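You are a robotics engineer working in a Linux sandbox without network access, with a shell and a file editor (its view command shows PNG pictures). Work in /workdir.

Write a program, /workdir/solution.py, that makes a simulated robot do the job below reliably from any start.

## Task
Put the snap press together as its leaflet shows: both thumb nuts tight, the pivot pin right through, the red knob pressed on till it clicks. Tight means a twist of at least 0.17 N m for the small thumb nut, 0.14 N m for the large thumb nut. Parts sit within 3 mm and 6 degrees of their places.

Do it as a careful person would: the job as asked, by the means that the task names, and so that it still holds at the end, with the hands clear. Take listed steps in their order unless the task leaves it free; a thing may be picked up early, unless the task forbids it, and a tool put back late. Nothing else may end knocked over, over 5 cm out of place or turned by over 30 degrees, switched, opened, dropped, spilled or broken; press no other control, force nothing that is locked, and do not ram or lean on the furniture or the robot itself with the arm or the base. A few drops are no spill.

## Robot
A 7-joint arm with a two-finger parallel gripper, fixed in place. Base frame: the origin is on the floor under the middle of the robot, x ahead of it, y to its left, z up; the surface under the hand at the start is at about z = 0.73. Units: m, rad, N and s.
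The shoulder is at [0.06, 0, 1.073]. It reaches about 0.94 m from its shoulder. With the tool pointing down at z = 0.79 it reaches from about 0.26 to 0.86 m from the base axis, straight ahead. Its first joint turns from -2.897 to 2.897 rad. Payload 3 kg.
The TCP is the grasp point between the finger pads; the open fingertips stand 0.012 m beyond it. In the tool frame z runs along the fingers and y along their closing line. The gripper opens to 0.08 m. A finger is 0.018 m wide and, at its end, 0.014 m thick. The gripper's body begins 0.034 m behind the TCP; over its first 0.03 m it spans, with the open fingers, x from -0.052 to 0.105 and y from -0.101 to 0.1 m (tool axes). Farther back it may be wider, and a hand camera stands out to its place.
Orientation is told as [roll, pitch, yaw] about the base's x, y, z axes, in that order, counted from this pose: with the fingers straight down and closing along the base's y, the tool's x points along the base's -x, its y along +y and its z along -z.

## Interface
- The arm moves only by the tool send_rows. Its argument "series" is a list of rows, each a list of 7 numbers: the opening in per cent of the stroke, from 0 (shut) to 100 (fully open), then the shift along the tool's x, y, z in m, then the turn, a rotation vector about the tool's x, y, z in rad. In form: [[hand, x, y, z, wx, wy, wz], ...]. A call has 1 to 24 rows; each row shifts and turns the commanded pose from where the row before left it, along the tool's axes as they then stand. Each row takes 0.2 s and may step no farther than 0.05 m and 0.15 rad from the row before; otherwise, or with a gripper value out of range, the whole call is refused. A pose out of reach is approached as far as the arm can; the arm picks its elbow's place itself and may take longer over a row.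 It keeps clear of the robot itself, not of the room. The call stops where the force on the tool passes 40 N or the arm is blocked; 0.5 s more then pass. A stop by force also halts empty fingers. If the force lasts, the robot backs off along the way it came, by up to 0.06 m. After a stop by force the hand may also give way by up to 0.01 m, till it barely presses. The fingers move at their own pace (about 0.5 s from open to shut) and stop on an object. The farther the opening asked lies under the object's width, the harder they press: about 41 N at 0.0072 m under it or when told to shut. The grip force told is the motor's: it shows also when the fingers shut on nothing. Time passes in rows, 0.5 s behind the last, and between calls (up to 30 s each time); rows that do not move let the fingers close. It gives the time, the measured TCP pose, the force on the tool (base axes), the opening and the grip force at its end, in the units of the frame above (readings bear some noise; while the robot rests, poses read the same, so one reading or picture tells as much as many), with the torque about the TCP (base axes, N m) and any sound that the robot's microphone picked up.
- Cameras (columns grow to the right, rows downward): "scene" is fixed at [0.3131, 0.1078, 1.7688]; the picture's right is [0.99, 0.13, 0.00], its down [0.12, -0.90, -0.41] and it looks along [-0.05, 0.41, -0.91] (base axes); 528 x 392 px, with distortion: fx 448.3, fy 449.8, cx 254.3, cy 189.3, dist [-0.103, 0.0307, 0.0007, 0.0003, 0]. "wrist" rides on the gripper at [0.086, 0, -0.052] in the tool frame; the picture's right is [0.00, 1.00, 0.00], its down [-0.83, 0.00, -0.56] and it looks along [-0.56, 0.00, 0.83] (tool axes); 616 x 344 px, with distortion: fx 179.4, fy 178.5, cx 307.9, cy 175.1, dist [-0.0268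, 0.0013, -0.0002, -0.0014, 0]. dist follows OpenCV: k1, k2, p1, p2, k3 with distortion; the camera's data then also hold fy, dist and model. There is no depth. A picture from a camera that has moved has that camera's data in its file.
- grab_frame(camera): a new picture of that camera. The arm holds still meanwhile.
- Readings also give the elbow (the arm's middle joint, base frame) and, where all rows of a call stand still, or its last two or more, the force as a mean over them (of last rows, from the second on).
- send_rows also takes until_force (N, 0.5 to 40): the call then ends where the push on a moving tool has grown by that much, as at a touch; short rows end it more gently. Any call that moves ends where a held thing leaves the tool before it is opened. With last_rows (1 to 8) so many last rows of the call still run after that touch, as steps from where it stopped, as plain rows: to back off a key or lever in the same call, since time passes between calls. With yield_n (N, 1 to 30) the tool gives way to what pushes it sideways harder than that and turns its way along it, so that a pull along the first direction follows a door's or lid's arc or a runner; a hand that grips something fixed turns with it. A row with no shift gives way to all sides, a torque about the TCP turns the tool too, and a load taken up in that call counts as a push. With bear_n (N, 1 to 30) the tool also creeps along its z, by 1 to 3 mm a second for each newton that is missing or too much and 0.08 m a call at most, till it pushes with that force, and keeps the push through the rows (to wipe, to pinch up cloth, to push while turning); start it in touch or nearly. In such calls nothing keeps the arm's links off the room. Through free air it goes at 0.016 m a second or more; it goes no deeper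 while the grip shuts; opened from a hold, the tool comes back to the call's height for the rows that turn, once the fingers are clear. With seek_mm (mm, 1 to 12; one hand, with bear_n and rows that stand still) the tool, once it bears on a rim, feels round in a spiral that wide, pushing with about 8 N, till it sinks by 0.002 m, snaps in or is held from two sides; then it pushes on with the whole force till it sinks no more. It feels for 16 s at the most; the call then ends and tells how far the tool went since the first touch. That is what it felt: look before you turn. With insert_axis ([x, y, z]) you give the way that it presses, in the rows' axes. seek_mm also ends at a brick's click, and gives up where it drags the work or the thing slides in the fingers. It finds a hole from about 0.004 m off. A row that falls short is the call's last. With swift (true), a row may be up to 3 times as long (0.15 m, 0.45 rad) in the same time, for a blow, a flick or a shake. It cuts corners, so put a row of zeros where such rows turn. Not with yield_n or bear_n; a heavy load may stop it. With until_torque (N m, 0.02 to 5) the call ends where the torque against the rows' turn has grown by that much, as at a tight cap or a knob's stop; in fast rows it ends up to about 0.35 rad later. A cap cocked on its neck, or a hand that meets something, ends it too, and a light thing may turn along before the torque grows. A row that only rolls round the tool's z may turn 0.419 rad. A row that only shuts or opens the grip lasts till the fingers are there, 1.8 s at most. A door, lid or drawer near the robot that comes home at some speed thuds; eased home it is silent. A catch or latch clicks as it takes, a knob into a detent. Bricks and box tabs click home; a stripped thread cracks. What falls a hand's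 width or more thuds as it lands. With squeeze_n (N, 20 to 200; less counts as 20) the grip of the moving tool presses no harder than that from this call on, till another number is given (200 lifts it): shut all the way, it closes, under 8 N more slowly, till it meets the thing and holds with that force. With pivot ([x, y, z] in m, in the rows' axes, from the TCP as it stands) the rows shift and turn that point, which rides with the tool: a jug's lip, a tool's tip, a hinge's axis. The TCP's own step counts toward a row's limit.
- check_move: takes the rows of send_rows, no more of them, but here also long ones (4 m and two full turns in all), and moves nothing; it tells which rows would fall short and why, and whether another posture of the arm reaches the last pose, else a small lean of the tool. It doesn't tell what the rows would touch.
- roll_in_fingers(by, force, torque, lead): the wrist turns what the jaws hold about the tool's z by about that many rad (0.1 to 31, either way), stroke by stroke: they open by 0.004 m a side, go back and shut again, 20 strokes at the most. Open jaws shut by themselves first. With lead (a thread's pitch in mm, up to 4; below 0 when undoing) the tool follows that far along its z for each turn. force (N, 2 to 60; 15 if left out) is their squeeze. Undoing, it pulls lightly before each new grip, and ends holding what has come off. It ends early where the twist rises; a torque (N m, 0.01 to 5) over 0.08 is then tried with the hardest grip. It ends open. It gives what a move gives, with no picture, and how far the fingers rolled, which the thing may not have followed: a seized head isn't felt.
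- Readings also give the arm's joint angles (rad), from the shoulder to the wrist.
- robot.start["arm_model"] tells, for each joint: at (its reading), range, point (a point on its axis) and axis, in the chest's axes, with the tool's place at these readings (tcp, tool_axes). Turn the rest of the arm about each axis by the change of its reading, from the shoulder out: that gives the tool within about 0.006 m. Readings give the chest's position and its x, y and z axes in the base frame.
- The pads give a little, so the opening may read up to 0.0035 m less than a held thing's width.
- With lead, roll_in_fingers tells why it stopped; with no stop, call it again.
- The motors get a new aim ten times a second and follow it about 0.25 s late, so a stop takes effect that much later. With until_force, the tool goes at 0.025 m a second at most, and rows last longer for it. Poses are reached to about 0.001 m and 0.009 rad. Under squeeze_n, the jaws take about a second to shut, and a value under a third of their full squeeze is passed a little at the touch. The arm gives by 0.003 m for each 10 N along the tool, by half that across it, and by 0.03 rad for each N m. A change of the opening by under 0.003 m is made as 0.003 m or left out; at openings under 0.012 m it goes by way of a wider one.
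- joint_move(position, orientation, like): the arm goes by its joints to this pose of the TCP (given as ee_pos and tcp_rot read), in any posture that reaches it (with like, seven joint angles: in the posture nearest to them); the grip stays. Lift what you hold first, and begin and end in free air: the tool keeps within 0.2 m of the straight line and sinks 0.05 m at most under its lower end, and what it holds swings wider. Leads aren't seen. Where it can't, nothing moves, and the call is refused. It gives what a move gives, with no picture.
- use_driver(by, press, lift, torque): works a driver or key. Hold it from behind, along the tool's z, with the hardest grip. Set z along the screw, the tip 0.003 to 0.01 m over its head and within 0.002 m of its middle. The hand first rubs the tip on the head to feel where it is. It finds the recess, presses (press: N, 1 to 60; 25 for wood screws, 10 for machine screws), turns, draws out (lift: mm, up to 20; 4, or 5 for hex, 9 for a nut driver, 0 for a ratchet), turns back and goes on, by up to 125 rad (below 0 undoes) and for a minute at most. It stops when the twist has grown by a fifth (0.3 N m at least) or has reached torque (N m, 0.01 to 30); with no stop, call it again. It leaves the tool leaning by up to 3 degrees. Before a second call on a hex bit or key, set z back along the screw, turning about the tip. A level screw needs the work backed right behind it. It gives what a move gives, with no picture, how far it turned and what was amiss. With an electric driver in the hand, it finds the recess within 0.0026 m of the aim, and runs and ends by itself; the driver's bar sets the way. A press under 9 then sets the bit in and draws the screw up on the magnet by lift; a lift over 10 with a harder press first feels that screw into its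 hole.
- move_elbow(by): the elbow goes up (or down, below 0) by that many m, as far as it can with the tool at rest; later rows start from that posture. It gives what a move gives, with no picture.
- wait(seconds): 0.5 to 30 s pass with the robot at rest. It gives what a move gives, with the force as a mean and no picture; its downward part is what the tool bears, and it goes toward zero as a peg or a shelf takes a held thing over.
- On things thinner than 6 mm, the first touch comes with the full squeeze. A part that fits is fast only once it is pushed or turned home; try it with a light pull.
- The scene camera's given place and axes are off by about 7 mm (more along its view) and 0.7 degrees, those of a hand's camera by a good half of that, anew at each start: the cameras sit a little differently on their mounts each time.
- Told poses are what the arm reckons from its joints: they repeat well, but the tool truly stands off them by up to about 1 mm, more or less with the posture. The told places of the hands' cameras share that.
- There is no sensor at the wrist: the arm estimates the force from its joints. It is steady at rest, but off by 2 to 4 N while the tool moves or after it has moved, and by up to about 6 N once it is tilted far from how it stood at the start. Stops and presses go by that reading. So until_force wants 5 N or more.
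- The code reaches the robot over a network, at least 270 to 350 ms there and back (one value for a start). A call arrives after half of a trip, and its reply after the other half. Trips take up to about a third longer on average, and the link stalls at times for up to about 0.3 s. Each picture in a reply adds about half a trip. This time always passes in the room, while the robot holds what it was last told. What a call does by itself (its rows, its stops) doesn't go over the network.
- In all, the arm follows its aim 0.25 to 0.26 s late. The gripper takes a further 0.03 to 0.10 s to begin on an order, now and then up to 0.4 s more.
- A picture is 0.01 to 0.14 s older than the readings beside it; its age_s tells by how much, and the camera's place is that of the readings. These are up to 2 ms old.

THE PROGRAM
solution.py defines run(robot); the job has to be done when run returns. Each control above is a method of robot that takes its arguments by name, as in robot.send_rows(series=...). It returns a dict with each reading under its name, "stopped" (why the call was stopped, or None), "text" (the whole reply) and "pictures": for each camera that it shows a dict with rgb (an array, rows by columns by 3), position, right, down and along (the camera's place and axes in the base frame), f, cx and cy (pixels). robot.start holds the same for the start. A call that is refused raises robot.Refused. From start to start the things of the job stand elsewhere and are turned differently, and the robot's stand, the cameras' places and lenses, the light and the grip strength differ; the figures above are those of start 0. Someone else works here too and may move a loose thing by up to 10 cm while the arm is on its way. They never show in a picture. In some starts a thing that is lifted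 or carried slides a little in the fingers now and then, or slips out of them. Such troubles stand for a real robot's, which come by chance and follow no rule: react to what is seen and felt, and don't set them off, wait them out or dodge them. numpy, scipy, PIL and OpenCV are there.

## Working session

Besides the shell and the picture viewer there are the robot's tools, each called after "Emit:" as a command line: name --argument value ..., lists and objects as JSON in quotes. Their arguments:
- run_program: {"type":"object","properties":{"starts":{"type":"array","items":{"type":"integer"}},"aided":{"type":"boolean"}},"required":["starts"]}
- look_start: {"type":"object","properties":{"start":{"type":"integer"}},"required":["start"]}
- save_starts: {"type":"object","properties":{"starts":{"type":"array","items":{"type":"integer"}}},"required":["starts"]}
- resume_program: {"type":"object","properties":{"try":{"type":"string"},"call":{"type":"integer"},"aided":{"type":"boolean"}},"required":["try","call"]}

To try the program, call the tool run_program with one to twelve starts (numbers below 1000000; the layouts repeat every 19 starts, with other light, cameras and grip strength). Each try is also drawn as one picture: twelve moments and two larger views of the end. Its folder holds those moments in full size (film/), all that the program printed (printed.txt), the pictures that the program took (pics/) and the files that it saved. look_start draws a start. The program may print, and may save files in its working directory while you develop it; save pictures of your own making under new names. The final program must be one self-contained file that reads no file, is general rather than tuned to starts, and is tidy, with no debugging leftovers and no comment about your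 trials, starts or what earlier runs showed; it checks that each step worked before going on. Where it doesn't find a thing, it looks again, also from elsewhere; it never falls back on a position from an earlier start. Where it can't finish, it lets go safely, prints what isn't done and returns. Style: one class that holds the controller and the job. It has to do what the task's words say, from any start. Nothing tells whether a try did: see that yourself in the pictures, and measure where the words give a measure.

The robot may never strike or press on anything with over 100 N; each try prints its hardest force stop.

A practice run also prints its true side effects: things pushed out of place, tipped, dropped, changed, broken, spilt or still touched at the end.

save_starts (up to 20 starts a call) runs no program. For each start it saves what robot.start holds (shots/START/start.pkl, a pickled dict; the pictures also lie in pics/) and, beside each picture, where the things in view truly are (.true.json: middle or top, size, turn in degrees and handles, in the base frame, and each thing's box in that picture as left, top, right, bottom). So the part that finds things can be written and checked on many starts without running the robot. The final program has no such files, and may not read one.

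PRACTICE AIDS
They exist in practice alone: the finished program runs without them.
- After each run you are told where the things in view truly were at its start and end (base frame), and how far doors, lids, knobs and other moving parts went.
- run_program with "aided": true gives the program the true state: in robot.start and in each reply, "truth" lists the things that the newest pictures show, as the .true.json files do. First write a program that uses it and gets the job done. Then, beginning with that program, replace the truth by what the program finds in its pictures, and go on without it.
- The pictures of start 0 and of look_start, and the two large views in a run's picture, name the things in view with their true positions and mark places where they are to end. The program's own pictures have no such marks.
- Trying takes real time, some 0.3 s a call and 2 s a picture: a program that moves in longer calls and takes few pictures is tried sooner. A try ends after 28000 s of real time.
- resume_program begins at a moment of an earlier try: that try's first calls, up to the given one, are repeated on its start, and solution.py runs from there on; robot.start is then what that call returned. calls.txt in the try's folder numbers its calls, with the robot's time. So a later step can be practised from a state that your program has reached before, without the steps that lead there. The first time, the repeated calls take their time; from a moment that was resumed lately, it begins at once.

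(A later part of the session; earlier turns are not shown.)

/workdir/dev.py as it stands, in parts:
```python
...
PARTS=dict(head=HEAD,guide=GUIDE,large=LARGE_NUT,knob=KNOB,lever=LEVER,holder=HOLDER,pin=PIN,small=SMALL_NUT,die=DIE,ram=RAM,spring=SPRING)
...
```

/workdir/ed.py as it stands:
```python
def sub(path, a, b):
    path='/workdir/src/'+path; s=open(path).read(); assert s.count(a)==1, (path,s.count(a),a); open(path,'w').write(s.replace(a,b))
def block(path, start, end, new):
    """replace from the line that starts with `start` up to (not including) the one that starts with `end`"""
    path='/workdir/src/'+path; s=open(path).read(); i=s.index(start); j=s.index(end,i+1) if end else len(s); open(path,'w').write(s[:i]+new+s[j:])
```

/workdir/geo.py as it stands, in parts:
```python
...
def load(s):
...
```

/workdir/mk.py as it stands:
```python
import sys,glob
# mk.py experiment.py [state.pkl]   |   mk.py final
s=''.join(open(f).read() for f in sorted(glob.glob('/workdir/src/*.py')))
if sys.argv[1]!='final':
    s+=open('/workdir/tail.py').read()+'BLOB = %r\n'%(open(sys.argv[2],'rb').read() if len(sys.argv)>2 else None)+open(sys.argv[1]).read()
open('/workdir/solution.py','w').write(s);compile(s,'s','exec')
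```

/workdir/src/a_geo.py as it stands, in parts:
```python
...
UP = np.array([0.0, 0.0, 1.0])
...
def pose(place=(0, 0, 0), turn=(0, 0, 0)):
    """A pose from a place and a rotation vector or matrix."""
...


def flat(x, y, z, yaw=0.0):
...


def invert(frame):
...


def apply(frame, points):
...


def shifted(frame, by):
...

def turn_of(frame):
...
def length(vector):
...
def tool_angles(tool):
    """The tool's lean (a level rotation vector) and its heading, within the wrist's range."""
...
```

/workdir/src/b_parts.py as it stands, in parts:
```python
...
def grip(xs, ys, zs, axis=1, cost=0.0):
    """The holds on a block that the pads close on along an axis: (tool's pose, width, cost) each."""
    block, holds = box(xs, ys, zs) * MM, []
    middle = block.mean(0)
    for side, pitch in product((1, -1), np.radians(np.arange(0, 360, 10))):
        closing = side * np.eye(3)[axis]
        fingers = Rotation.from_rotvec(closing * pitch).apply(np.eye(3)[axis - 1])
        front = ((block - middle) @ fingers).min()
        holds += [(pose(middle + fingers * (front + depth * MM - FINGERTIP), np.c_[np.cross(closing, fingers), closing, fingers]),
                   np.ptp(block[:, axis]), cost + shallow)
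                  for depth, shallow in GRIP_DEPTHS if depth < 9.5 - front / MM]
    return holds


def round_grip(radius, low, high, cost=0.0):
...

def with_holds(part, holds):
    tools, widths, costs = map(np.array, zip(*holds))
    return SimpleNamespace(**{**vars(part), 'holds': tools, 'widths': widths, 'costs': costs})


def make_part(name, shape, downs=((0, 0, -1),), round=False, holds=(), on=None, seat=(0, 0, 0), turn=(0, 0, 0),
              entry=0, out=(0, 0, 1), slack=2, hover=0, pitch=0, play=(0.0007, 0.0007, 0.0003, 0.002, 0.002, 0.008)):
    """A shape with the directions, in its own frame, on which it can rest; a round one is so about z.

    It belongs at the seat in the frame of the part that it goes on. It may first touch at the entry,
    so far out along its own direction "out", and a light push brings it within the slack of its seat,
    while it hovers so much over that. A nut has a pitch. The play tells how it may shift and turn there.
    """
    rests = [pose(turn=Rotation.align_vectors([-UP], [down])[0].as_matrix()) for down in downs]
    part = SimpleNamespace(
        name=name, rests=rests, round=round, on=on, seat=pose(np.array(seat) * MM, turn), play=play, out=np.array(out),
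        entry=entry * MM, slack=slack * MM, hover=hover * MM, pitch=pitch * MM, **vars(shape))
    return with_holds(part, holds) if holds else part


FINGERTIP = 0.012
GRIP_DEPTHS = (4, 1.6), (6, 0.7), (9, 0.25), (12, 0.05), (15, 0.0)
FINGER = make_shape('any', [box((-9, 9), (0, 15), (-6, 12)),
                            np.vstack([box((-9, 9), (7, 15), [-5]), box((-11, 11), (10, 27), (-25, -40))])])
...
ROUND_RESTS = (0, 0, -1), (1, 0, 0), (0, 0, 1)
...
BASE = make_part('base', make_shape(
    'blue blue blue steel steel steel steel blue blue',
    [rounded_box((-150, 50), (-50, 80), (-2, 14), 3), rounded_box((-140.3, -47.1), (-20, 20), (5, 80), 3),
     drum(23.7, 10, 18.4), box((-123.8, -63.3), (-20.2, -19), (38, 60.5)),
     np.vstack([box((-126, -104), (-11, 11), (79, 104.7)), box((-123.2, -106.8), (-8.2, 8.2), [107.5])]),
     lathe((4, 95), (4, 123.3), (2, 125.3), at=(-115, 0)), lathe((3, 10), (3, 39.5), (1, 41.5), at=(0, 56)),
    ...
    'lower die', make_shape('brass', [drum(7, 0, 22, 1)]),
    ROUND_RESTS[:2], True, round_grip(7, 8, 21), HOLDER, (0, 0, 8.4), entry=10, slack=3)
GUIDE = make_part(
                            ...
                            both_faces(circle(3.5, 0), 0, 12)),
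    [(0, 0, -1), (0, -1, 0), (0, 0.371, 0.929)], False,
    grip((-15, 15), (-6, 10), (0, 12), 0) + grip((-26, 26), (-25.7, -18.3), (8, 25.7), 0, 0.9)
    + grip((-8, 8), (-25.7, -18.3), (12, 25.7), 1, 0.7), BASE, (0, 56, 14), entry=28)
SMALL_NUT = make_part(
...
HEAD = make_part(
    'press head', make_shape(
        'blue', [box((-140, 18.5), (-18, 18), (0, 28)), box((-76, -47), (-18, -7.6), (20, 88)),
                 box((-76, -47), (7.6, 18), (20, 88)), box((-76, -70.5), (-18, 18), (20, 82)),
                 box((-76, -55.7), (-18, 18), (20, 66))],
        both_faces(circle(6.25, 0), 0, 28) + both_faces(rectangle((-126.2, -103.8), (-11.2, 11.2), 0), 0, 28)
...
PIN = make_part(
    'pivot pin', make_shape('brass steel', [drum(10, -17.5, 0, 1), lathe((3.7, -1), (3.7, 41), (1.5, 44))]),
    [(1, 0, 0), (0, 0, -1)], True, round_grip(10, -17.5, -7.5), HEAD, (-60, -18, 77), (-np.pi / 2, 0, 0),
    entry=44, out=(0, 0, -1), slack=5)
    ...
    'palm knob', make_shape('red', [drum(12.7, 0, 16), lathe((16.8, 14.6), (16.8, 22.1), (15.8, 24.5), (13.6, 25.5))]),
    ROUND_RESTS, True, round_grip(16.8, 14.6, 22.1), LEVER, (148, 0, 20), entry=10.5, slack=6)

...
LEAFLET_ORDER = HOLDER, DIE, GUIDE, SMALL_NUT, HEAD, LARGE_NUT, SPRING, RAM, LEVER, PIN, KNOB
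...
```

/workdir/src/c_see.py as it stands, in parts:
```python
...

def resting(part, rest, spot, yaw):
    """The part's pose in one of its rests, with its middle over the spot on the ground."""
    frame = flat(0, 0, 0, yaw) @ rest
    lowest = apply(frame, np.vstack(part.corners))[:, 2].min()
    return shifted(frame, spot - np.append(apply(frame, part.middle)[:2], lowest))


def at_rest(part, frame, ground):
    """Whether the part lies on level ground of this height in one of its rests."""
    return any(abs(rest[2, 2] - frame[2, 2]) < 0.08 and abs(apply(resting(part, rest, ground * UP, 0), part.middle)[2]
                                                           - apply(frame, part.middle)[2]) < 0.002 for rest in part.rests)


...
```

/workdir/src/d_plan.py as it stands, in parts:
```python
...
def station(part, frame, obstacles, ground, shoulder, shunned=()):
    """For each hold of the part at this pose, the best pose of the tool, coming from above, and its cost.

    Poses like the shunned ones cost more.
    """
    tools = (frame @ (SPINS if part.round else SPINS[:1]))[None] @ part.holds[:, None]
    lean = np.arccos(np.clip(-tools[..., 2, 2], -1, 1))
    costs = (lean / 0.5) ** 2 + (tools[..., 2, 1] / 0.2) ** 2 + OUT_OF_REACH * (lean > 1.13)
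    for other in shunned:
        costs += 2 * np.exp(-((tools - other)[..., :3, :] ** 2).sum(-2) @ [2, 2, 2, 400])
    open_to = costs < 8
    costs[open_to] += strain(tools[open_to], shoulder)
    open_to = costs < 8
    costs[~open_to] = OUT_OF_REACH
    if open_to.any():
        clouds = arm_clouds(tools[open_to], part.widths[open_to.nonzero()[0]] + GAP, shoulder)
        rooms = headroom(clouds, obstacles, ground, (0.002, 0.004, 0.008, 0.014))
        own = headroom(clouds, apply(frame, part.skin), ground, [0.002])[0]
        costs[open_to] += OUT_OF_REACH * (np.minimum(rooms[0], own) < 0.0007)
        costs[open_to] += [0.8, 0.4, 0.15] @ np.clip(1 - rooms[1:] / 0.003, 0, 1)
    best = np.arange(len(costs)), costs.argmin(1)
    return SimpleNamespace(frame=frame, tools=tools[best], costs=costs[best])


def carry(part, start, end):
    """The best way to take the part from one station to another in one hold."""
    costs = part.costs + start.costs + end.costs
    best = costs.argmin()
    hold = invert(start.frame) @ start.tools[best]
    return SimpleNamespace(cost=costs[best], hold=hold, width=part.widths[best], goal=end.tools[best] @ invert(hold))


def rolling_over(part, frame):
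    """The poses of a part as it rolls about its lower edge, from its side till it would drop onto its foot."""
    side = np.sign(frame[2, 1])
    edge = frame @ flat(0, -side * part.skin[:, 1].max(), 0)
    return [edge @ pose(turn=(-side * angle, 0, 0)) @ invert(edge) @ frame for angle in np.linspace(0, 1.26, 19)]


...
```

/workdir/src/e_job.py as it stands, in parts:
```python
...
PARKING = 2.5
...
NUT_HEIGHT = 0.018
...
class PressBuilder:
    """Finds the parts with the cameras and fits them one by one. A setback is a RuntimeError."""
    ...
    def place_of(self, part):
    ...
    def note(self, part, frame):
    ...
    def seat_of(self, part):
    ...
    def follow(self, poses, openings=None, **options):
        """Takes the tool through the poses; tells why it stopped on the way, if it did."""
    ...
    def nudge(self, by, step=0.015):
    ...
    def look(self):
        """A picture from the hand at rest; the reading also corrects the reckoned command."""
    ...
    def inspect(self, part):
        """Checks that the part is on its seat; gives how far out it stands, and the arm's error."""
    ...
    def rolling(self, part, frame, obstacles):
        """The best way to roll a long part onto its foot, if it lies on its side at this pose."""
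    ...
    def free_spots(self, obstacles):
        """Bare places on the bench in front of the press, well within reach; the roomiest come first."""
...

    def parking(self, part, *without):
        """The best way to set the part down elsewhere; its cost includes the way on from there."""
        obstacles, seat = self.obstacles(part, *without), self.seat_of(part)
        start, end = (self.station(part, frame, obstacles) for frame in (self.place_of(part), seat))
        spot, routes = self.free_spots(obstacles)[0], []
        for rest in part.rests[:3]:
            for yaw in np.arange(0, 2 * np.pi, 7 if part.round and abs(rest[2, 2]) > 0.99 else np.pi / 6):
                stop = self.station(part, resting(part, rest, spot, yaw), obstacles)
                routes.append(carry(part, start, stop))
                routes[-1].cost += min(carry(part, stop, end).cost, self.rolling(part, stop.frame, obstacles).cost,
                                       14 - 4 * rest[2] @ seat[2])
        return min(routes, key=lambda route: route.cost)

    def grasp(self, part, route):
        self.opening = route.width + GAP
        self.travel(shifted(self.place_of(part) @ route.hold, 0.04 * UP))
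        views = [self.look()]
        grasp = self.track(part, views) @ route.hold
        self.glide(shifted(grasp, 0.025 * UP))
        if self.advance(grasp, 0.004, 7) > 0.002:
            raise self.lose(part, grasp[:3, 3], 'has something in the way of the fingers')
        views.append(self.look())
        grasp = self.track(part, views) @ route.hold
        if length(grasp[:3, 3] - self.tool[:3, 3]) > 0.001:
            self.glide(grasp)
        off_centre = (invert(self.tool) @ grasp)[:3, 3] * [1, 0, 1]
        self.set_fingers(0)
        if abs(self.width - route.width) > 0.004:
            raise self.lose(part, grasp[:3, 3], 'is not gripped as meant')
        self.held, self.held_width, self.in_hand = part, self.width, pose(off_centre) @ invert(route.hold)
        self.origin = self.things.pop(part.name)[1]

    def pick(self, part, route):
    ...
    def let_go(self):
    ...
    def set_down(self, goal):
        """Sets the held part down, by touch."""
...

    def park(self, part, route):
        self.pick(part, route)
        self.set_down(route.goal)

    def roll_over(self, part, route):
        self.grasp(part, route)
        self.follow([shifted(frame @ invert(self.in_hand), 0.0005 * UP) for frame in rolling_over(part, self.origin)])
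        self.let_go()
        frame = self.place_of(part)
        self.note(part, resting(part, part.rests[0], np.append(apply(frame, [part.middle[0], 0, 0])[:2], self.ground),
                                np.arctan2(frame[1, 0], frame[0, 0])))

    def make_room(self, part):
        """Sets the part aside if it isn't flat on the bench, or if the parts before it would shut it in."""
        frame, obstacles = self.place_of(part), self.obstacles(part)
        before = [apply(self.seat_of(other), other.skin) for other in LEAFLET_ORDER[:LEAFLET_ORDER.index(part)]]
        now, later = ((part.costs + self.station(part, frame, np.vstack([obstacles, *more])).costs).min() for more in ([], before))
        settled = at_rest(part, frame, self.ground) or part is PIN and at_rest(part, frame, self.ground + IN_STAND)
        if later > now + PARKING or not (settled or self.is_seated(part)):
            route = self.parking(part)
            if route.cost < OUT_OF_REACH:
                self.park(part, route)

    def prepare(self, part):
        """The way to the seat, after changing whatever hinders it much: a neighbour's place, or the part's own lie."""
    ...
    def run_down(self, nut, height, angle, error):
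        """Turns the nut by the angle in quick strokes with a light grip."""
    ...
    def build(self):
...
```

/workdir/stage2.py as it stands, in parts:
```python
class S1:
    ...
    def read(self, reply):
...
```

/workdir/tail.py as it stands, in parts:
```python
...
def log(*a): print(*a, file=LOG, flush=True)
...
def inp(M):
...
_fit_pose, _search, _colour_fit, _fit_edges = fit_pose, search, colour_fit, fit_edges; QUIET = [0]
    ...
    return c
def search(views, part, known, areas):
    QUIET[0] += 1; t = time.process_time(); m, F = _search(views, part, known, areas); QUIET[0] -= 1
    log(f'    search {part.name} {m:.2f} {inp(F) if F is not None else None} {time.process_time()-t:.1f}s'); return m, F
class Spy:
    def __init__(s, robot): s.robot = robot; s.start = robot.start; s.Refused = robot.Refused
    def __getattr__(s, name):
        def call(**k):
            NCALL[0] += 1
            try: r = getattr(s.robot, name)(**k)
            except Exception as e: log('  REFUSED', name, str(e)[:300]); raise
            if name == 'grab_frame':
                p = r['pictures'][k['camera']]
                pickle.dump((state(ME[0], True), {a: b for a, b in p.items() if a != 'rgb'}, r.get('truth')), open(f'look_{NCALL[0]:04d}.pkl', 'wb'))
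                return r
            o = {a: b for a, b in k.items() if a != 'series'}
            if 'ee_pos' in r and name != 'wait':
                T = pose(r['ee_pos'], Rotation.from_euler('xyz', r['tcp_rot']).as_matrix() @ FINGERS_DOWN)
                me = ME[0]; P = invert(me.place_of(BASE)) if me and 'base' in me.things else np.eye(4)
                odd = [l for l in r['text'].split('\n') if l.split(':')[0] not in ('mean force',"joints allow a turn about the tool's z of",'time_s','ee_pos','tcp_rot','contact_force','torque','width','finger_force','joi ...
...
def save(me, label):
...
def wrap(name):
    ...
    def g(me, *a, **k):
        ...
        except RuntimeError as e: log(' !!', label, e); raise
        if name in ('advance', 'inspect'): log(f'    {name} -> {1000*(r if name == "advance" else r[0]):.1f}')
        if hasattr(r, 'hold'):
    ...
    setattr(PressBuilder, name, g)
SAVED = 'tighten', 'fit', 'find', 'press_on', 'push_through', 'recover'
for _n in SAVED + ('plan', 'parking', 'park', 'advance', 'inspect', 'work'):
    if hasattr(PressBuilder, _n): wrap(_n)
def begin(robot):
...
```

```bash
cd /workdir && cp -r src src_1050 && cat > /tmp/e.py <<'EOF'
exec(open('/workdir/ed.py').read())
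sub('b_parts.py',"np.radians(np.arange(0, 360, 10))):","np.radians(np.arange(0, 360, 5))):")
block('b_parts.py','def with_holds','def make_part','''def with_holds(part, holds):
    """The part with these holds; "tipped" lists for each of the TIPS the holds that are pitched by that much more."""
    tools, widths, costs = map(np.array, zip(*holds))
    keys = [((tools @ pose(turn=(0, tip, 0)))[:, :3] * [1, 1, 1, 20]).reshape(len(tools), -1) for tip in TIPS]
    tipped = cKDTree(keys[0]).query(keys)[1]
    return SimpleNamespace(**{**vars(part), 'holds': tools, 'widths': widths, 'costs': costs, 'tipped': tipped})


''')
sub('b_parts.py',"FINGERTIP = 0.012\n","FINGERTIP = 0.012\nTIPS = np.radians([0, 5, -5, 10, -10, 15, -15])\n")
sub('b_parts.py',"""    [(0, 0, -1), (0, -1, 0), (0, 0.371, 0.929)], False,
    grip((-15, 15), (-6, 10), (0, 12), 0) + grip((-26, 26), (-25.7, -18.3), (8, 25.7), 0, 0.9)
    + grip((-8, 8), (-25.7, -18.3), (12, 25.7), 1, 0.7), BASE, (0, 56, 14), entry=28)""",
"""    [(0, 0, -1), (0, -1, 0), (0, 0.371, 0.929), (0.952, 0.305, 0), (-0.952, 0.305, 0)], False,
    grip((-15, 15), (-6, 10), (0, 12), 0) + grip((-26, 26), (-25.7, -18.3), (8, 25.7), 0, 0.9)
    + grip((-8, 8), (-25.7, -18.3), (12, 25.7), 1, 0.7) + grip((-15, 15), (0, 16), (0, 12), 2), BASE, (0, 56, 14), entry=28)""")
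sub('b_parts.py',"ROUND_RESTS[:2], True, round_grip(7, 8, 21)","ROUND_RESTS, True, round_grip(7, 8, 21) + round_grip(7, 1, 14, 0.5)")
sub('b_parts.py',"    ROUND_RESTS, True, round_grip(16.8, 14.6, 22.1)","    [*ROUND_RESTS, (0.963, 0, -0.27)], True, round_grip(16.8, 14.6, 22.1)")
sub('d_plan.py',"(lean > 1.13)","(lean > 1.15)")
block('d_plan.py','def carry','def rolling_over','''def carry(part, start, end, tips=1):
    """The best way to take the part from one station to another in one hold; it may arrive at so many of the TIPS."""
    costs = part.costs + start.costs + end.costs[part.tipped[:tips]] + (TIPS[:tips, None] / 0.13) ** 2
    tip, best = np.unravel_index(costs.argmin(), costs.shape)
    hold = invert(start.frame) @ start.tools[best]
    return SimpleNamespace(cost=costs[tip, best], hold=hold, width=part.widths[best],
                           goal=end.tools[part.tipped[tip, best]] @ invert(hold))


def best_stop(part, start, stops, onward):
    """The best way to one of the stations on the bench, given what the way on from each of them costs."""
    routes = [carry(part, start, stop, len(TIPS)) for stop in stops]
    for route, more in zip(routes, onward):
        route.cost += more
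    return min(routes, key=lambda route: route.cost)


''')
block('e_job.py','    def parking','    def grasp','''    def parking(self, part, *without):
        """The best way to set the part down elsewhere; its cost includes the way on, by two more stops at the most."""
        obstacles = self.obstacles(part, *without)
        start, end = (self.station(part, frame, obstacles) for frame in (self.place_of(part), self.seat_of(part)))
        spot = self.free_spots(obstacles)[0]
        stops = [self.station(part, resting(part, rest, spot, yaw), obstacles) for rest in part.rests[:3]
                 for yaw in np.arange(0, 2 * np.pi, 7 if part.round and abs(rest[2, 2]) > 0.99 else np.pi / 6)]
        onward = [min(carry(part, stop, end).cost, self.rolling(part, stop.frame, obstacles).cost,
                      36 - 4 * stop.frame[2, :3] @ end.frame[2, :3]) for stop in stops]
        for _ in range(2):
            onward = [min(cost, PARKING + best_stop(part, stop, stops, onward).cost) for stop, cost in zip(stops, onward)]
        return best_stop(part, start, stops, onward)

''')
sub('c_see.py','def at_rest(','''def on_ground(part, frame, ground):
    return shifted(frame, UP * (ground - apply(frame, np.vstack(part.corners))[:, 2].min()))


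def toppled(part, frame, ground):
    """The pose in which the part comes to rest if it is let go on the ground at this one."""
    up = frame[2, :3]
    spin = flat(0, 0, 0, np.arctan2(-up[1], -up[0]) if part.round else 0)
    up = max((apply(spin, rest[2, :3]) for rest in part.rests), key=lambda other: other @ up)
    corners = apply(frame, np.vstack(part.corners))
    foot = corners[corners[:, 2] < corners[:, 2].min() + 0.0003].mean(0)
    turn = Rotation.align_vectors([UP], [frame[:3, :3] @ up])[0].as_matrix()
    return on_ground(part, pose(foot, turn) @ shifted(frame, -foot), ground)


def at_rest(''')
block('c_see.py','def resting','def on_ground','''def resting(part, rest, spot, yaw):
    """The part's pose in one of its rests, with its middle over the spot on the ground."""
    frame = flat(0, 0, 0, yaw) @ rest
    return on_ground(part, shifted(frame, spot - apply(frame, part.middle)), spot[2])


''')
block('e_job.py','    def park(self','    def make_room','''    def park(self, part, route):
        self.pick(part, route)
        self.set_down(on_ground(part, route.goal, self.ground))
        self.note(part, toppled(part, self.place_of(part), self.ground))

    def roll_over(self, part, route):
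        self.grasp(part, route)
        self.follow([shifted(frame @ invert(self.in_hand), 0.0005 * UP) for frame in rolling_over(part, self.origin)])
        self.let_go()
        self.note(part, toppled(part, self.place_of(part), self.ground))

''')
EOF
python3 /tmp/e.py && cat > t15.py <<'EOF'
exec(open('dev.py').read())
# can the planner bring each part to its seat from each stable rest?
run=sys.argv[1]
import re
L=open(f'runs/{run}/log.txt').read()
ns=sorted(int(f[-8:-4]) for f in glob.glob(f'runs/{run}/look_*.pkl'))
rng=np.random.default_rng(1)
for part in ([PARTS[k] for k in sys.argv[2:]] or LEAFLET_ORDER):
    k=int(re.findall(rf'== fit {part.name} state (\d+)',L)[0])
    me,_=look(run,[n for n in ns if n>k][0]);me.shunned=[]
    rests=list(part.rests[1:])
    if part is PIN: rests=part.rests
    for rest in rests:
        spot=me.free_spots(me.obstacles(part))[40];F=resting(part,rest,spot,rng.uniform(0,6.28));me.note(part,F);out=[];t=time.time()
        def lean(F,r): return round(np.degrees(length(tool_angles(F@r.hold)[0])))
        def park(p,r):
            g=toppled(p,on_ground(p,r.goal,me.ground),me.ground)
            out.append(f'park {p.name[:9]} {r.cost:.1f} ({lean(me.place_of(p),r)},{lean(r.goal,r)}) tip{np.degrees(length(turn_of(invert(g)@r.goal))):.0f} z{g[2,2]:.1f}');me.note(p,g)
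        def roll(p,r):
            out.append(f'roll {r.cost:.1f} ({lean(me.place_of(p),r)},{lean(r.goal,r)})');me.note(p,toppled(p,r.goal,me.ground))
        me.park,me.roll_over=park,roll
        try: r=me.prepare(part);out.append(f'direct {r.cost:.1f} ({lean(me.place_of(part),r)},{lean(r.goal,r)})')
        except RuntimeError as e: out.append(str(e))
        print(part.name,(-rest[2,:3]).round(1),'; '.join(out),f'{time.time()-t:.0f}s',flush=True)
EOF
(timeout 560 python3 t15.py 017_start21 holder die guide small > o1.txt 2>&1 &  timeout 560 python3 t15.py 017_start21 large spring ram pin knob lever head > o2.txt 2>&1; wait); cat o1.txt o2.txt | cut -c1-330
```

```text
die holder [ 1. -0. -0.] direct 7.7 (55,35) 29s
die holder [ 0. -0.  1.] park die holde 14.2 (25,55) tip10 z0.0; direct 7.3 (55,35) 53s
lower die [ 1. -0. -0.] park lower die 9.9 (25,55) tip10 z1.0; direct 1.3 (10,10) 41s
lower die [ 0. -0.  1.] park lower die 21.2 (55,25) tip10 z0.0; park lower die 9.9 (50,30) tip10 z1.0; direct 1.3 (10,10) 93s
hem guide [-0. -1. -0.] park hem guide 7.8 (60,25) tip5 z1.0; direct 1.5 (10,10) 27s
hem guide [0.  0.4 0.9] park hem guide 23.1 (57,40) tip15 z0.0; park hem guide 7.8 (60,25) tip5 z1.0; direct 1.5 (10,10) 59s
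hem guide [ 1.   0.3 -0. ] park hem guide 18.9 (58,45) tip5 z0.0; park hem guide 7.8 (60,25) tip5 z1.0; direct 1.5 (10,10) 55s
hem guide [-1.   0.3 -0. ] park hem guide 17.8 (63,40) tip5 z0.0; park hem guide 7.8 (60,25) tip5 z1.0; direct 1.5 (10,10) 58s
small thumb nut [ 1. -0. -0.] direct 9.6 (60,30) 18s
small thumb nut [ 0. -0.  1.] park small thu 16.6 (25,55) tip10 z0.0; direct 9.6 (60,30) 33s
large thumb nut [ 1. -0. -0.] direct 6.7 (30,60) 9s
large thumb nut [ 0. -0.  1.] park large thu 12.8 (25,60) tip5 z0.0; direct 6.5 (30,60) 30s
return spring [ 1. -0. -0.] direct 5.7 (45,45) 5s
press ram [ 1.  -0.  -0.1] direct 6.6 (26,60) 26s
press ram [ 0. -0.  1.] park press ram 12.5 (40,49) tip5 z0.1; direct 5.5 (51,35) 52s
pivot pin [ 1. -0. -0.] direct 2.5 (5,5) 0s
pivot pin [-0. -0. -1.] park pivot pin 38.2 (15,15) tip0 z1.0; park pivot pin 38.2 (15,15) tip0 z1.0; park pivot pin 38.2 (15,15) tip0 z1.0; park pivot pin 38.2 (15,15) tip0 z1.0; park pivot pin 38.2 (15,15) tip0 z1.0; there is no way to bring the pivot pin to its seat 25s
palm knob [ 1. -0. -0.] direct 5.1 (45,46) 3s
palm knob [ 0. -0.  1.] park palm knob 12.4 (25,60) tip5 z0.0; direct 5.1 (45,46) 9s
palm knob [ 1.  -0.  -0.3] direct 4.1 (24,51) 3s
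press lever [ 0.  1. -0.] roll 6.0 (25,47); direct 0.7 (10,12) 1s
press lever [-0. -1. -0.] roll 5.5 (35,37); direct 0.3 (10,8) 0s
press head [ 0.  1. -0.] roll 3.6 (30,42); direct 0.5 (10,10) 0s
press head [-0. -1. -0.] roll 3.7 (30,42); direct 0.5 (10,10) 0s
```

```bash
cd /workdir && cat > /tmp/e.py <<'EOF'
exec(open('/workdir/ed.py').read())
sub('b_parts.py',"[(1, 0, 0), (0, 0, -1)], True, round_grip(10, -17.5, -7.5), HEAD,","[(1, 0, 0), (0, 0, -1)], True, round_grip(10, -17.5, -7.5) + round_grip(3.7, 6, 20, 1.0), HEAD,")
EOF
python3 /tmp/e.py; timeout 500 python3 t15.py 017_start21 pin | cut -c1-300; python3 - <<'EOF'
import json
d=json.load(open('/workdir/shots/3/pics/000_scene.true.json'))
for t in d['things']: print(json.dumps(t)[:330])
EOF
grep -h -B3 -A1 "slipped" runs/01[5-7]*/log.txt | grep -v "^--" | cut -c1-220 | grep -v " !! work" | tail -50
```

```text
pivot pin [ 1. -0. -0.] direct 2.3 (5,5) 1s
pivot pin [-0. -0. -1.] park pivot pin 9.0 (35,50) tip5 z0.0; direct 2.1 (5,5) 13s
{"name": "die holder", "centre": [0.349, 0.675, 0.74], "size": [0.036, 0.036, 0.019], "yaw": 163.0, "tilt": 0, "foot_top_z": [0.73, 0.749], "box": [181, 147, 196, 163]}
{"name": "lower die", "centre": [0.646, 0.496, 0.741], "size": [0.014, 0.014, 0.022], "yaw": -35.0, "tilt": 0, "foot_top_z": [0.73, 0.752], "box": [316, 139, 323, 147]}
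{"name": "hem guide", "centre": [0.256, 0.648, 0.743], "size": [0.052, 0.042, 0.026], "yaw": -79.0, "tilt": 0, "foot_top_z": [0.73, 0.756], "box": [150, 173, 174, 196]}
{"name": "press head", "centre": [0.371, 0.811, 0.774], "size": [0.158, 0.036, 0.088], "yaw": 119.0, "tilt": 0, "foot_top_z": [0.73, 0.818], "box": [137, 91, 197, 132]}
{"name": "return spring", "centre": [0.46, 0.714, 0.743], "size": [0.02, 0.019, 0.026], "yaw": 149.0, "tilt": 0, "foot_top_z": [0.73, 0.756], "box": [211, 115, 219, 126]}
{"name": "press ram", "centre": [0.399, 0.502, 0.772], "size": [0.022, 0.022, 0.084], "yaw": -33.0, "tilt": 0, "foot_top_z": [0.73, 0.814], "box": [237, 179, 247, 197]}
{"name": "press lever", "centre": [0.467, 0.322, 0.745], "size": [0.17, 0.014, 0.03], "yaw": -168.0, "tilt": 0, "foot_top_z": [0.73, 0.76], "box": [284, 207, 332, 261]}
{"name": "pivot pin", "centre": [0.725, 0.363, 0.76], "size": [0.02, 0.062, 0.02], "yaw": -10.0, "tilt": 0, "foot_top_z": [0.75, 0.77], "box": [369, 151, 386, 173]}
{"name": "small thumb nut", "centre": [0.353, 0.416, 0.739], "size": [0.025, 0.025, 0.018], "yaw": -83.0, "tilt": 0, "foot_top_z": [0.73, 0.748], "box": [244, 226, 253, 237]}
{"name": "large thumb nut", "centre": [0.442, 0.457, 0.739], "size": [0.034, 0.034, 0.018], "yaw": 149.0, "tilt": 0, "foot_top_z": [0.73, 0.748], "box": [261, 190, 274, 205]}
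{"name": "palm knob", "centre": [0.618, 0.31, 0.743], "size": [0.034, 0.034, 0.026], "yaw": 45.0, "tilt": 0, "foot_top_z": [0.73, 0.756], "box": [351, 195, 365, 209]}
  #267 t613 1  p=[218.97 -24.72  33.91] F=[-1.8 -0.8 -0.5] Tz=0.04 w=29.9/0  
  #268 t614 3  p=[218.87 -24.72  33.81] F=[-1.9 -0.6 -0.5] Tz=0.04 w=18.5/42  
  #269 t616 3  p=[219.02 -25.26  63.71] F=[-1.2 -0.8 -1.3] Tz=-0.03 w=0.0/32 stopped in row 3: the held thing left the tool; the commanded pose is now the measured one 
 !! fit pivot pin the pivot pin slipped out of the fingers
  #97 t201 3  p=[-128.98 -127.83   16.86] F=[0.5 0.4 0.6] Tz=0.00 w=29.0/30  
  #98 t202 3  p=[-129.03 -128.14   47.26] F=[-0.2  0.7 -0. ] Tz=-0.08 w=29.0/30  
  #99 t205 19  p=[-90.32 -70.66 122.24] F=[-0.1  0.1  0.4] Tz=-0.07 w=0.0/24 stopped in row 8: the held thing left the tool; the commanded pose is now the measured one heard: thud
 !! fit hem guide the hem guide slipped out of the fingers
== recover  state 99
  #158 t326 3  p=[-211.78 -127.06   17.14] F=[-1.1 -0.8  0.5] Tz=-0.06 w=24.1/30  
  #159 t327 3  p=[-211.23 -127.27   46.74] F=[ 0.   0.3 -0.9] Tz=-0.02 w=24.1/30  
  #160 t330 20  p=[-144.97  -69.25  156.86] F=[-0.3  0.5  1.2] Tz=-0.11 w=0.0/24 stopped in row 9: the held thing left the tool; the commanded pose is now the measured one 
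 !! fit small thumb nut the small thumb nut slipped out of the fingers
== recover  state 160
  #563 t1345 3  p=[255.4  -88.78  83.35] F=[ 1.7 -0.6  1.2] Tz=0.02 w=21.0/30  
  #564 t1347 3  p=[255.06 -89.09 113.25] F=[ 1.8 -0.1 -0.9] Tz=-0.21 w=21.0/30  
  #565 t1351 20  p=[ -0.64   0.01 242.5 ] F=[-0.7 -0.2  0.2] Tz=-0.11 w=0.0/24 stopped in row 18: the held thing left the tool; the commanded pose is now the measured one heard: thud
 !! fit press ram the press ram slipped out of the fingers
== recover  state 565
  #112 t225 3  p=[-84.41 -89.56  16.78] F=[ 0.9 -1.1  1.5] Tz=0.13 w=24.5/25  
  #113 t226 3  p=[-84.36 -89.13  47.47] F=[ 0.  -2.3 -1.9] Tz=-0.07 w=24.5/25  
  #114 t228 12  p=[-19.    22.71 117.63] F=[-1.8 -1.3  0.9] Tz=0.21 w=0.0/19 stopped in row 8: the held thing left the tool; the commanded pose is now the measured one heard: thud
 !! fit small thumb nut the small thumb nut slipped out of the fingers
== recover  state 114
  #540 t1327 3  p=[   3.85 -185.44   18.38] F=[-0.  -1.   2.8] Tz=0.19 w=13.9/25  
  #541 t1329 3  p=[   4.11 -185.36   48.28] F=[ 1.1 -0.6 -1. ] Tz=-0.13 w=13.9/25  
  #542 t1331 24  p=[   4.37 -185.36  184.78] F=[ 0.3 -0.3  0.9] Tz=0.13 w=0.0/18 stopped in row 7: the held thing left the tool; the commanded pose is now the measured one heard: thud
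 !! fit press lever the press lever slipped out of the fingers
== recover  state 542
```

```bash
cd /workdir && python3 - <<'EOF'
s=open('tail.py').read()
s=s.replace('''def search(views, part, known, areas):
    QUIET[0] += 1; t = time.process_time(); m, F = _search(views, part, known, areas); QUIET[0] -= 1
    log(f'    search {part.name} {m:.2f} {inp(F) if F is not None else None} {time.process_time()-t:.1f}s'); return m, F
''','''TRUTH = {}
def versus(part, F):
    t = TRUTH.get(part.name)
    if t is None or F is None: return ''
    return f" TRUE off={(apply(F, part.middle) - t['centre']) * 1000} tilt {np.degrees(np.arccos(np.clip(F[2, 2], -1, 1))):.0f}/{t['tilt']} at {apply(invert(ME[0].place_of(BASE)), t['centre']) * 1000 if 'base' in ME[0].things else ''}"
def quietly(f):
    def g(views, part, *a):
        QUIET[0] += 1; t = time.process_time()
        try: m, F = f(views, part, *a)
        finally: QUIET[0] -= 1
        log(f'    {f.__name__} {part.name} {m:.2f} {inp(F) if F is not None else None} {time.process_time()-t:.1f}s{versus(part, F)}'); return m, F
    return g
search, rummage = quietly(search), quietly(rummage)
''')
s=s.replace('''            if name == 'grab_frame':
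''','''            tr = r.get('truth') or []
            TRUTH.update({t['name']: t for t in (tr['things'] if isinstance(tr, dict) else tr)})
            if name == 'grab_frame':
''')
s=s.replace('''        if name in ('advance', 'inspect'): log(''','''        if name == 'track': log(f'    track {a[0].name}{versus(a[0], r)}')
        if name == 'inspect': log(f'    seat {a[0].name}{versus(a[0], me.place_of(a[0]))}')
        if name in ('advance', 'inspect'): log(''')
s=s.replace("('plan', 'parking', 'park', 'advance', 'inspect', 'work')","('plan', 'parking', 'park', 'advance', 'inspect', 'work', 'track', 'roll_over')")
s=s.replace("SAVED = 'tighten', 'fit', 'find', 'press_on', 'push_through', 'recover'","SAVED = 'tighten', 'fit', 'find', 'press_on', 'push_through', 'recover', 'park', 'roll_over'")
s=s.replace("('plan', 'parking', 'park', 'advance', 'inspect', 'work', 'track', 'roll_over')","('plan', 'parking', 'advance', 'inspect', 'work', 'track')")
open('tail.py','w').write(s)
EOF
cat > x5.py <<'EOF'
SETBACKS = 30
def run(robot):
    me = begin(robot)
    rng = np.random.default_rng(int(robot.start['pictures']['wrist']['rgb'].sum()) if robot.start.get('pictures') else 0)
    drops = {p.name for p in LEAFLET_ORDER} - set(DONE)
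    plain = PressBuilder.follow
    def follow(self, poses, openings=None, **options):
        if self.held and self.held.name in drops and len(poses) > 7 and not options:
            drops.remove(self.held.name)
            k = int(rng.integers(1, min(len(poses) - 4, 17)))
            log(f'== DROP {self.held.name} from {inp(poses[k + 1])}')
            return plain(self, poses[:k + 3] + [poses[k + 2]] * 4, [0] * k + [self.held_width + 0.012] * 4 + [0] * 3)
        return plain(self, poses, openings, **options)
    PressBuilder.follow = follow
    def tighten(self, nut):
        proud, error = self.inspect(nut)
        self.run_down(nut, NUT_HEIGHT + max(proud - 0.002, 0) - 0.0036, 8, error); self.nudge(0.035 * UP); self.inspect(nut)
        self.fastened.append(nut.name)
    PressBuilder.tighten = tighten
    try: me.build()
    finally: save(me, 'end')
DONE = []
EOF
python3 mk.py x5.py && grep -n "truth" runs/018*/../../x[2-4].py | head -5; python3 - <<'EOF'
import pickle,glob
f=sorted(glob.glob('/workdir/runs/020*/look_*.pkl'))[0]
t=pickle.load(open(f,'rb'))[2]; print(type(t), str(t)[:600])
EOF
```

```text
runs/018_start24/../../x2.py:7:        for t in r.get('truth', {}).get('things', []) if isinstance(r.get('truth'), dict) else r.get('truth') or []:
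runs/018_start24/../../x3.py:6:    def yaw(): return [t['yaw'] for t in robot.grab_frame(camera='wrist')['truth'] if t['name'] == 'small thumb nut']
<class 'list'> [{'name': 'die holder', 'centre': [0.675, 0.035, 0.754], 'size': [0.036, 0.036, 0.019], 'yaw': 19.0, 'tilt': 0, 'foot_top_z': [0.744, 0.763]}, {'name': 'lower die', 'centre': [0.676, 0.035, 0.764], 'size': [0.014, 0.014, 0.022], 'yaw': 50.0, 'tilt': 0, 'foot_top_z': [0.753, 0.775]}, {'name': 'hem guide', 'centre': [0.726, 0.035, 0.757], 'size': [0.052, 0.042, 0.026], 'yaw': -90.0, 'tilt': 0, 'foot_top_z': [0.744, 0.77]}, {'name': 'press head', 'centre': [0.395, 0.154, 0.774], 'size': [0.158, 0.036, 0.088], 'yaw': -113.0, 'tilt': 0, 'foot_top_z': [0.73, 0.818]}, {'name': 'return spring', 'centr
```

Emit:
run_program --starts '[0,1,2,3,4,5,6,7,8,9,10,11]' --aided true

```text
start 0: the program did not end by itself; ended at 68 s after 31 calls; force stops 0; side effects: none; picture: runs/021_start0/film.png
truly, at the start (base frame, m): die holder middle [0.079, 0.58, 0.74], turned 83.0 degrees; lower die middle [0.151, 0.618, 0.741], turned 105.0 degrees; hem guide middle [0.327, 0.443, 0.743], turned -38.0 degrees; press head middle [0.266, 0.725, 0.774], turned 175.0 degrees; return spring middle [0.664, 0.498, 0.743], turned 62.0 degrees; press ram middle [0.481, 0.715, 0.748], turned 109.0 degrees; press lever middle [0.478, 0.345, 0.745], turned 97.0 degrees; pivot pin middle [0.665, 0.365, 0.76], turned -56.0 degrees; small thumb nut middle [0.309, 0.596, 0.739], turned -137.0 degrees; large thumb nut middle [0.367, 0.519, 0.739], turned -19.0 degrees; palm knob middle [0.577, 0.486, 0.743], turned -60.0 degrees; cone holder middle [0.704, 0.124, 0.75], turned -45.0 degrees; cone holder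 middle [0.752, 0.076, 0.75], turned -45.0 degrees
truly, at the end (base frame, m): die holder middle [0.079, 0.58, 0.74], turned 83.0 degrees; lower die middle [0.151, 0.618, 0.741], turned 105.0 degrees; hem guide middle [0.327, 0.443, 0.743], turned -38.0 degrees; press head middle [0.266, 0.725, 0.774], turned 175.0 degrees; return spring middle [0.664, 0.498, 0.743], turned 62.0 degrees; press ram middle [0.481, 0.715, 0.748], turned 109.0 degrees; press lever middle [0.478, 0.345, 0.745], turned 97.0 degrees; pivot pin middle [0.665, 0.365, 0.76], turned -56.0 degrees; small thumb nut middle [0.309, 0.596, 0.739], turned -137.0 degrees; large thumb nut middle [0.367, 0.519, 0.739], turned -19.0 degrees; palm knob middle [0.577, 0.486, 0.743], turned -60.0 degrees; snap press leaflet middle [0.627, 0.752, 0.863], turned -47.0 degrees; tool stand middle [0.651, 0.387, 0.753], turned -56.0 degrees

start 1: the program ran to its end; ended at 1085 s after 175 calls; force stops 0; side effects: none; picture: runs/021_start1/film.png
truly, at the start (base frame, m): die holder middle [0.717, 0.227, 0.74], turned 112.0 degrees; lower die middle [0.495, 0.02, 0.741], turned -108.0 degrees; hem guide middle [0.547, 0.121, 0.743], turned -173.0 degrees; press head middle [0.599, 0.418, 0.774], turned 24.0 degrees; return spring middle [0.77, -0.131, 0.743], turned 149.0 degrees; press ram middle [0.586, -0.271, 0.772], turned 3.0 degrees; press lever middle [0.589, -0.14, 0.745], turned -76.0 degrees; pivot pin middle [0.685, -0.293, 0.76], turned -106.0 degrees; small thumb nut middle [0.548, 0.196, 0.739], turned -113.0 degrees; large thumb nut middle [0.555, 0.013, 0.739], turned 112.0 degrees; palm knob middle [0.442, -0.212, 0.743], turned -117.0 degrees; cone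 holder middle [0.535, -0.46, 0.75], turned -90.0 degrees; cone holder middle [0.535, -0.528, 0.75], turned -90.0 degrees; cone holder middle [0.535, -0.596, 0.75], turned -90.0 degrees; cone seat middle [0.635, -0.49, 0.735], turned -90.0 degrees; cone seat middle [0.68, -0.412, 0.735], turned -90.0 degrees
truly, at the end (base frame, m): die holder middle [0.414, 0.33, 0.748], turned -30.0 degrees; lower die middle [0.495, 0.02, 0.741], turned -108.0 degrees; hem guide middle [0.547, 0.121, 0.743], turned -173.0 degrees; press head middle [0.599, 0.418, 0.774], turned 24.0 degrees; return spring middle [0.77, -0.131, 0.743], turned 149.0 degrees; press ram middle [0.586, -0.271, 0.772], turned 3.0 degrees; press lever middle [0.589, -0.14, 0.745], turned -76.0 degrees; pivot pin middle [0.685, -0.293, 0.76], turned -106.0 degrees; small thumb nut middle [0.548, 0.196, 0.739], turned -113.0 degrees; large thumb nut middle [0.555, 0.013, 0.739], turned 112.0 degrees; palm knob middle [0.442, -0.212, 0.743], turned -117.0 degrees
s blocked: stopped in row 7: the arm was blocked; the commanded pose is now the measured one
Setback: the way is blocked: stopped in row 4: the arm was blocked; the commanded pose is now the measured one
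Setback: the way is blocked: stopped in row 4: the arm was blocked; the commanded pose is now the measured one
Setback: the way is blocked: stopped in row 4: the arm was blocked; the commanded pose is now the measured one
Setback: the way is blocked: stopped in row 4: the arm was blocked; the commanded pose is now the measured one
Setback: the way is blocked: stopped in row 5: the arm was blocked; the commanded pose is now the measured one
Setback: the way is blocked: stopped in row 7: the arm was blocked; the commanded pose is now the measured one
Setback: the way is blocked: stopped in row 7: the arm was blocked (hand on something outside); the commanded pose is now the measured one
Setback: the way is blocked: stopped in row 7: the arm was blocked; the commanded pose is now the measured one
Setback: the way is blocked: stopped in row 6: the arm was blocked; the commanded pose is now the measured one
Setback: the way is blocked: stopped in row 5: the arm was blocked; the commanded pose is now the measured one
Setback: the way is blocked: stopped in row 7: the arm was blocked; the commanded pose is now the measured one
Setback: the way is blocked: stopped in row 6: the arm was blocked; the commanded pose is now the measured one
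Setback: the way is blocked: stopped in row 5: the arm was blocked; the commanded pose is now the measured one
Setback: the way is blocked: stopped in row 4: the arm was blocked; the commanded pose is now the measured one
Setback: the way is blocked: stopped in row 4: the arm was blocked; the commanded pose is now the measured one
Setback: the way is blocked: stopped in row 4: the arm was blocked; the commanded pose is now the measured one
Setback: the way is blocked: stopped in row 8: the arm was blocked (hand on something outside); the commanded pose is now the measured one
Setback: the way is blocked: stopped in row 4: the arm was blocked (hand on something outside); the commanded pose is now the measured one
Not done: fit the die holder, fit the lower die, fit the hem guide, fit the small thumb nut, tighten the small thumb nut, fit the press head, fit the large thumb nut, tighten the large thumb nut, fit the return spring, fit the press ram, fit the press lever, fit the pivot pin, push through the pivot pin, fit the palm knob.

start 2: the program ran to its end; ended at 1541 s after 623 calls; force stops 0; side effects: none; picture: runs/021_start2/film.png
truly, at the start (base frame, m): die holder middle [0.568, -0.047, 0.74], turned 59.0 degrees; lower die middle [0.369, -0.13, 0.741], turned 48.0 degrees; hem guide middle [0.569, 0.317, 0.743], turned 129.0 degrees; press head middle [0.638, 0.186, 0.774], turned -107.0 degrees; return spring middle [0.484, 0.009, 0.743], turned -43.0 degrees; press ram middle [0.573, -0.186, 0.772], turned -105.0 degrees; press lever middle [0.552, -0.384, 0.745], turned -33.0 degrees; pivot pin middle [0.702, -0.265, 0.76], turned -87.0 degrees; small thumb nut middle [0.503, 0.076, 0.739], turned 50.0 degrees; large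 thumb nut middle [0.516, -0.179, 0.739], turned -72.0 degrees; palm knob middle [0.597, -0.112, 0.743], turned 42.0 degrees; tool stand middle [0.701, -0.239, 0.753], turned -87.0 degrees
truly, at the end (base frame, m): die holder middle [0.675, -0.065, 0.754], turned -56.0 degrees; hem guide middle [0.727, -0.064, 0.757], turned -90.0 degrees; press head middle [0.675, -0.005, 0.855], turned -90.0 degrees; press ram middle [0.676, -0.065, 0.833], turned 147.0 degrees; press lever middle [0.676, -0.082, 0.889], turned -89.0 degrees; pivot pin middle [0.669, -0.007, 0.887], turned 101.0 degrees; small thumb nut middle [0.731, -0.065, 0.77], turned -58.0 degrees; large thumb nut middle [0.675, 0.05, 0.853], turned -28.0 degrees; palm knob middle [0.677, -0.155, 0.904], turned 131.0 degrees; tool stand middle [0.702, -0.239, 0.753], turned -87.0 degrees; snap press leaflet middle [0.924, 0.033, 0.863], turned -92.0 degrees; cone seat middle [0.68, -0.462, 0.735], turned -90.0 degrees
Setback: the pivot pin slipped out of the fingers
Setback: the die holder slipped out of the fingers
Setback: the lower die slipped out of the fingers
Setback: the press ram slipped out of the fingers
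Setback: the hem guide slipped out of the fingers
Setback: the small thumb nut slipped out of the fingers
Setback: the press head slipped out of the fingers
Setback: the large thumb nut slipped out of the fingers
Setback: the return spring slipped out of the fingers
Setback: the press lever slipped out of the fingers
Setback: the palm knob slipped out of the fingers
The press is put together.

start 3: the program ran to its end; ended at 3812 s after 1157 calls; force stops 0; side effects: none; picture: runs/021_start3/film.png
truly, at the start (base frame, m): die holder middle [0.349, 0.675, 0.74], turned 163.0 degrees; lower die middle [0.646, 0.496, 0.741], turned -35.0 degrees; hem guide middle [0.256, 0.648, 0.743], turned -79.0 degrees; press head middle [0.371, 0.811, 0.774], turned 119.0 degrees; return spring middle [0.46, 0.714, 0.743], turned 149.0 degrees; press ram middle [0.399, 0.502, 0.772], turned -33.0 degrees; press lever middle [0.467, 0.322, 0.745], turned -168.0 degrees; pivot pin middle [0.725, 0.363, 0.76], turned -10.0 degrees; small thumb nut middle [0.353, 0.416, 0.739], turned -83.0 degrees; large thumb nut middle [0.442, 0.457, 0.739], turned 149.0 degrees; palm knob middle [0.618, 0.31, 0.743], turned 45.0 degrees
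truly, at the end (base frame, m): die holder middle [0.559, 0.537, 0.754], turned -92.0 degrees; lower die middle [0.559, 0.538, 0.764], turned 20.0 degrees; hem guide middle [0.594, 0.573, 0.757], turned -45.0 degrees; press head middle [0.491, 0.707, 0.76], turned 168.0 degrees; return spring middle [0.456, 0.665, 0.743], turned 115.0 degrees; press ram middle [0.359, 0.509, 0.772], turned -23.0 degrees; press lever middle [0.467, 0.322, 0.745], turned -168.0 degrees; pivot pin middle [0.725, 0.363, 0.76], turned -10.0 degrees; small thumb nut middle [0.598, 0.577, 0.77], turned 0.0 degrees; large thumb nut middle [0.442, 0.457, 0.739], turned 149.0 degrees; palm knob middle [0.618, 0.31, 0.743], turned 45.0 degrees; tool stand middle [0.699, 0.367, 0.753], turned -10.0 degrees; cone seat middle [0.843, 0.26, 0.735], turned -45.0 degrees; cone holder middle [0.774, 0.124, 0.75], turned -45.0 degrees; cone seat middle [0.907, 0.324, 0.735], turned -45.0 degrees; cone seat middle [0.866, 0.173, 0.735], turned -45.0 degrees
Setback: the die holder slipped out of the fingers
Setback: the lower die slipped out of the fingers
Setback: the hem guide slipped out of the fingers
Setback: the small thumb nut slipped out of the fingers
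Setback: the press ram slipped out of the fingers
Setback: the press head slipped out of the fingers
Setback: the press head lies where the hand cannot get at it
Setback: the press head lies where the hand cannot get at it
Setback: the press head lies where the hand cannot get at it
Setback: the press head lies where the hand cannot get at it
Setback: the press head lies where the hand cannot get at it
Setback: the press head lies where the hand cannot get at it
Setback: the press head lies where the hand cannot get at it
Setback: the press head lies where the hand cannot get at it
Setback: the press head lies where the hand cannot get at it
Setback: the press head lies where the hand cannot get at it
Setback: the press head lies where the hand cannot get at it
Setback: the press head lies where the hand cannot get at it
Setback: the press head lies where the hand cannot get at it
Setback: the press head lies where the hand cannot get at it
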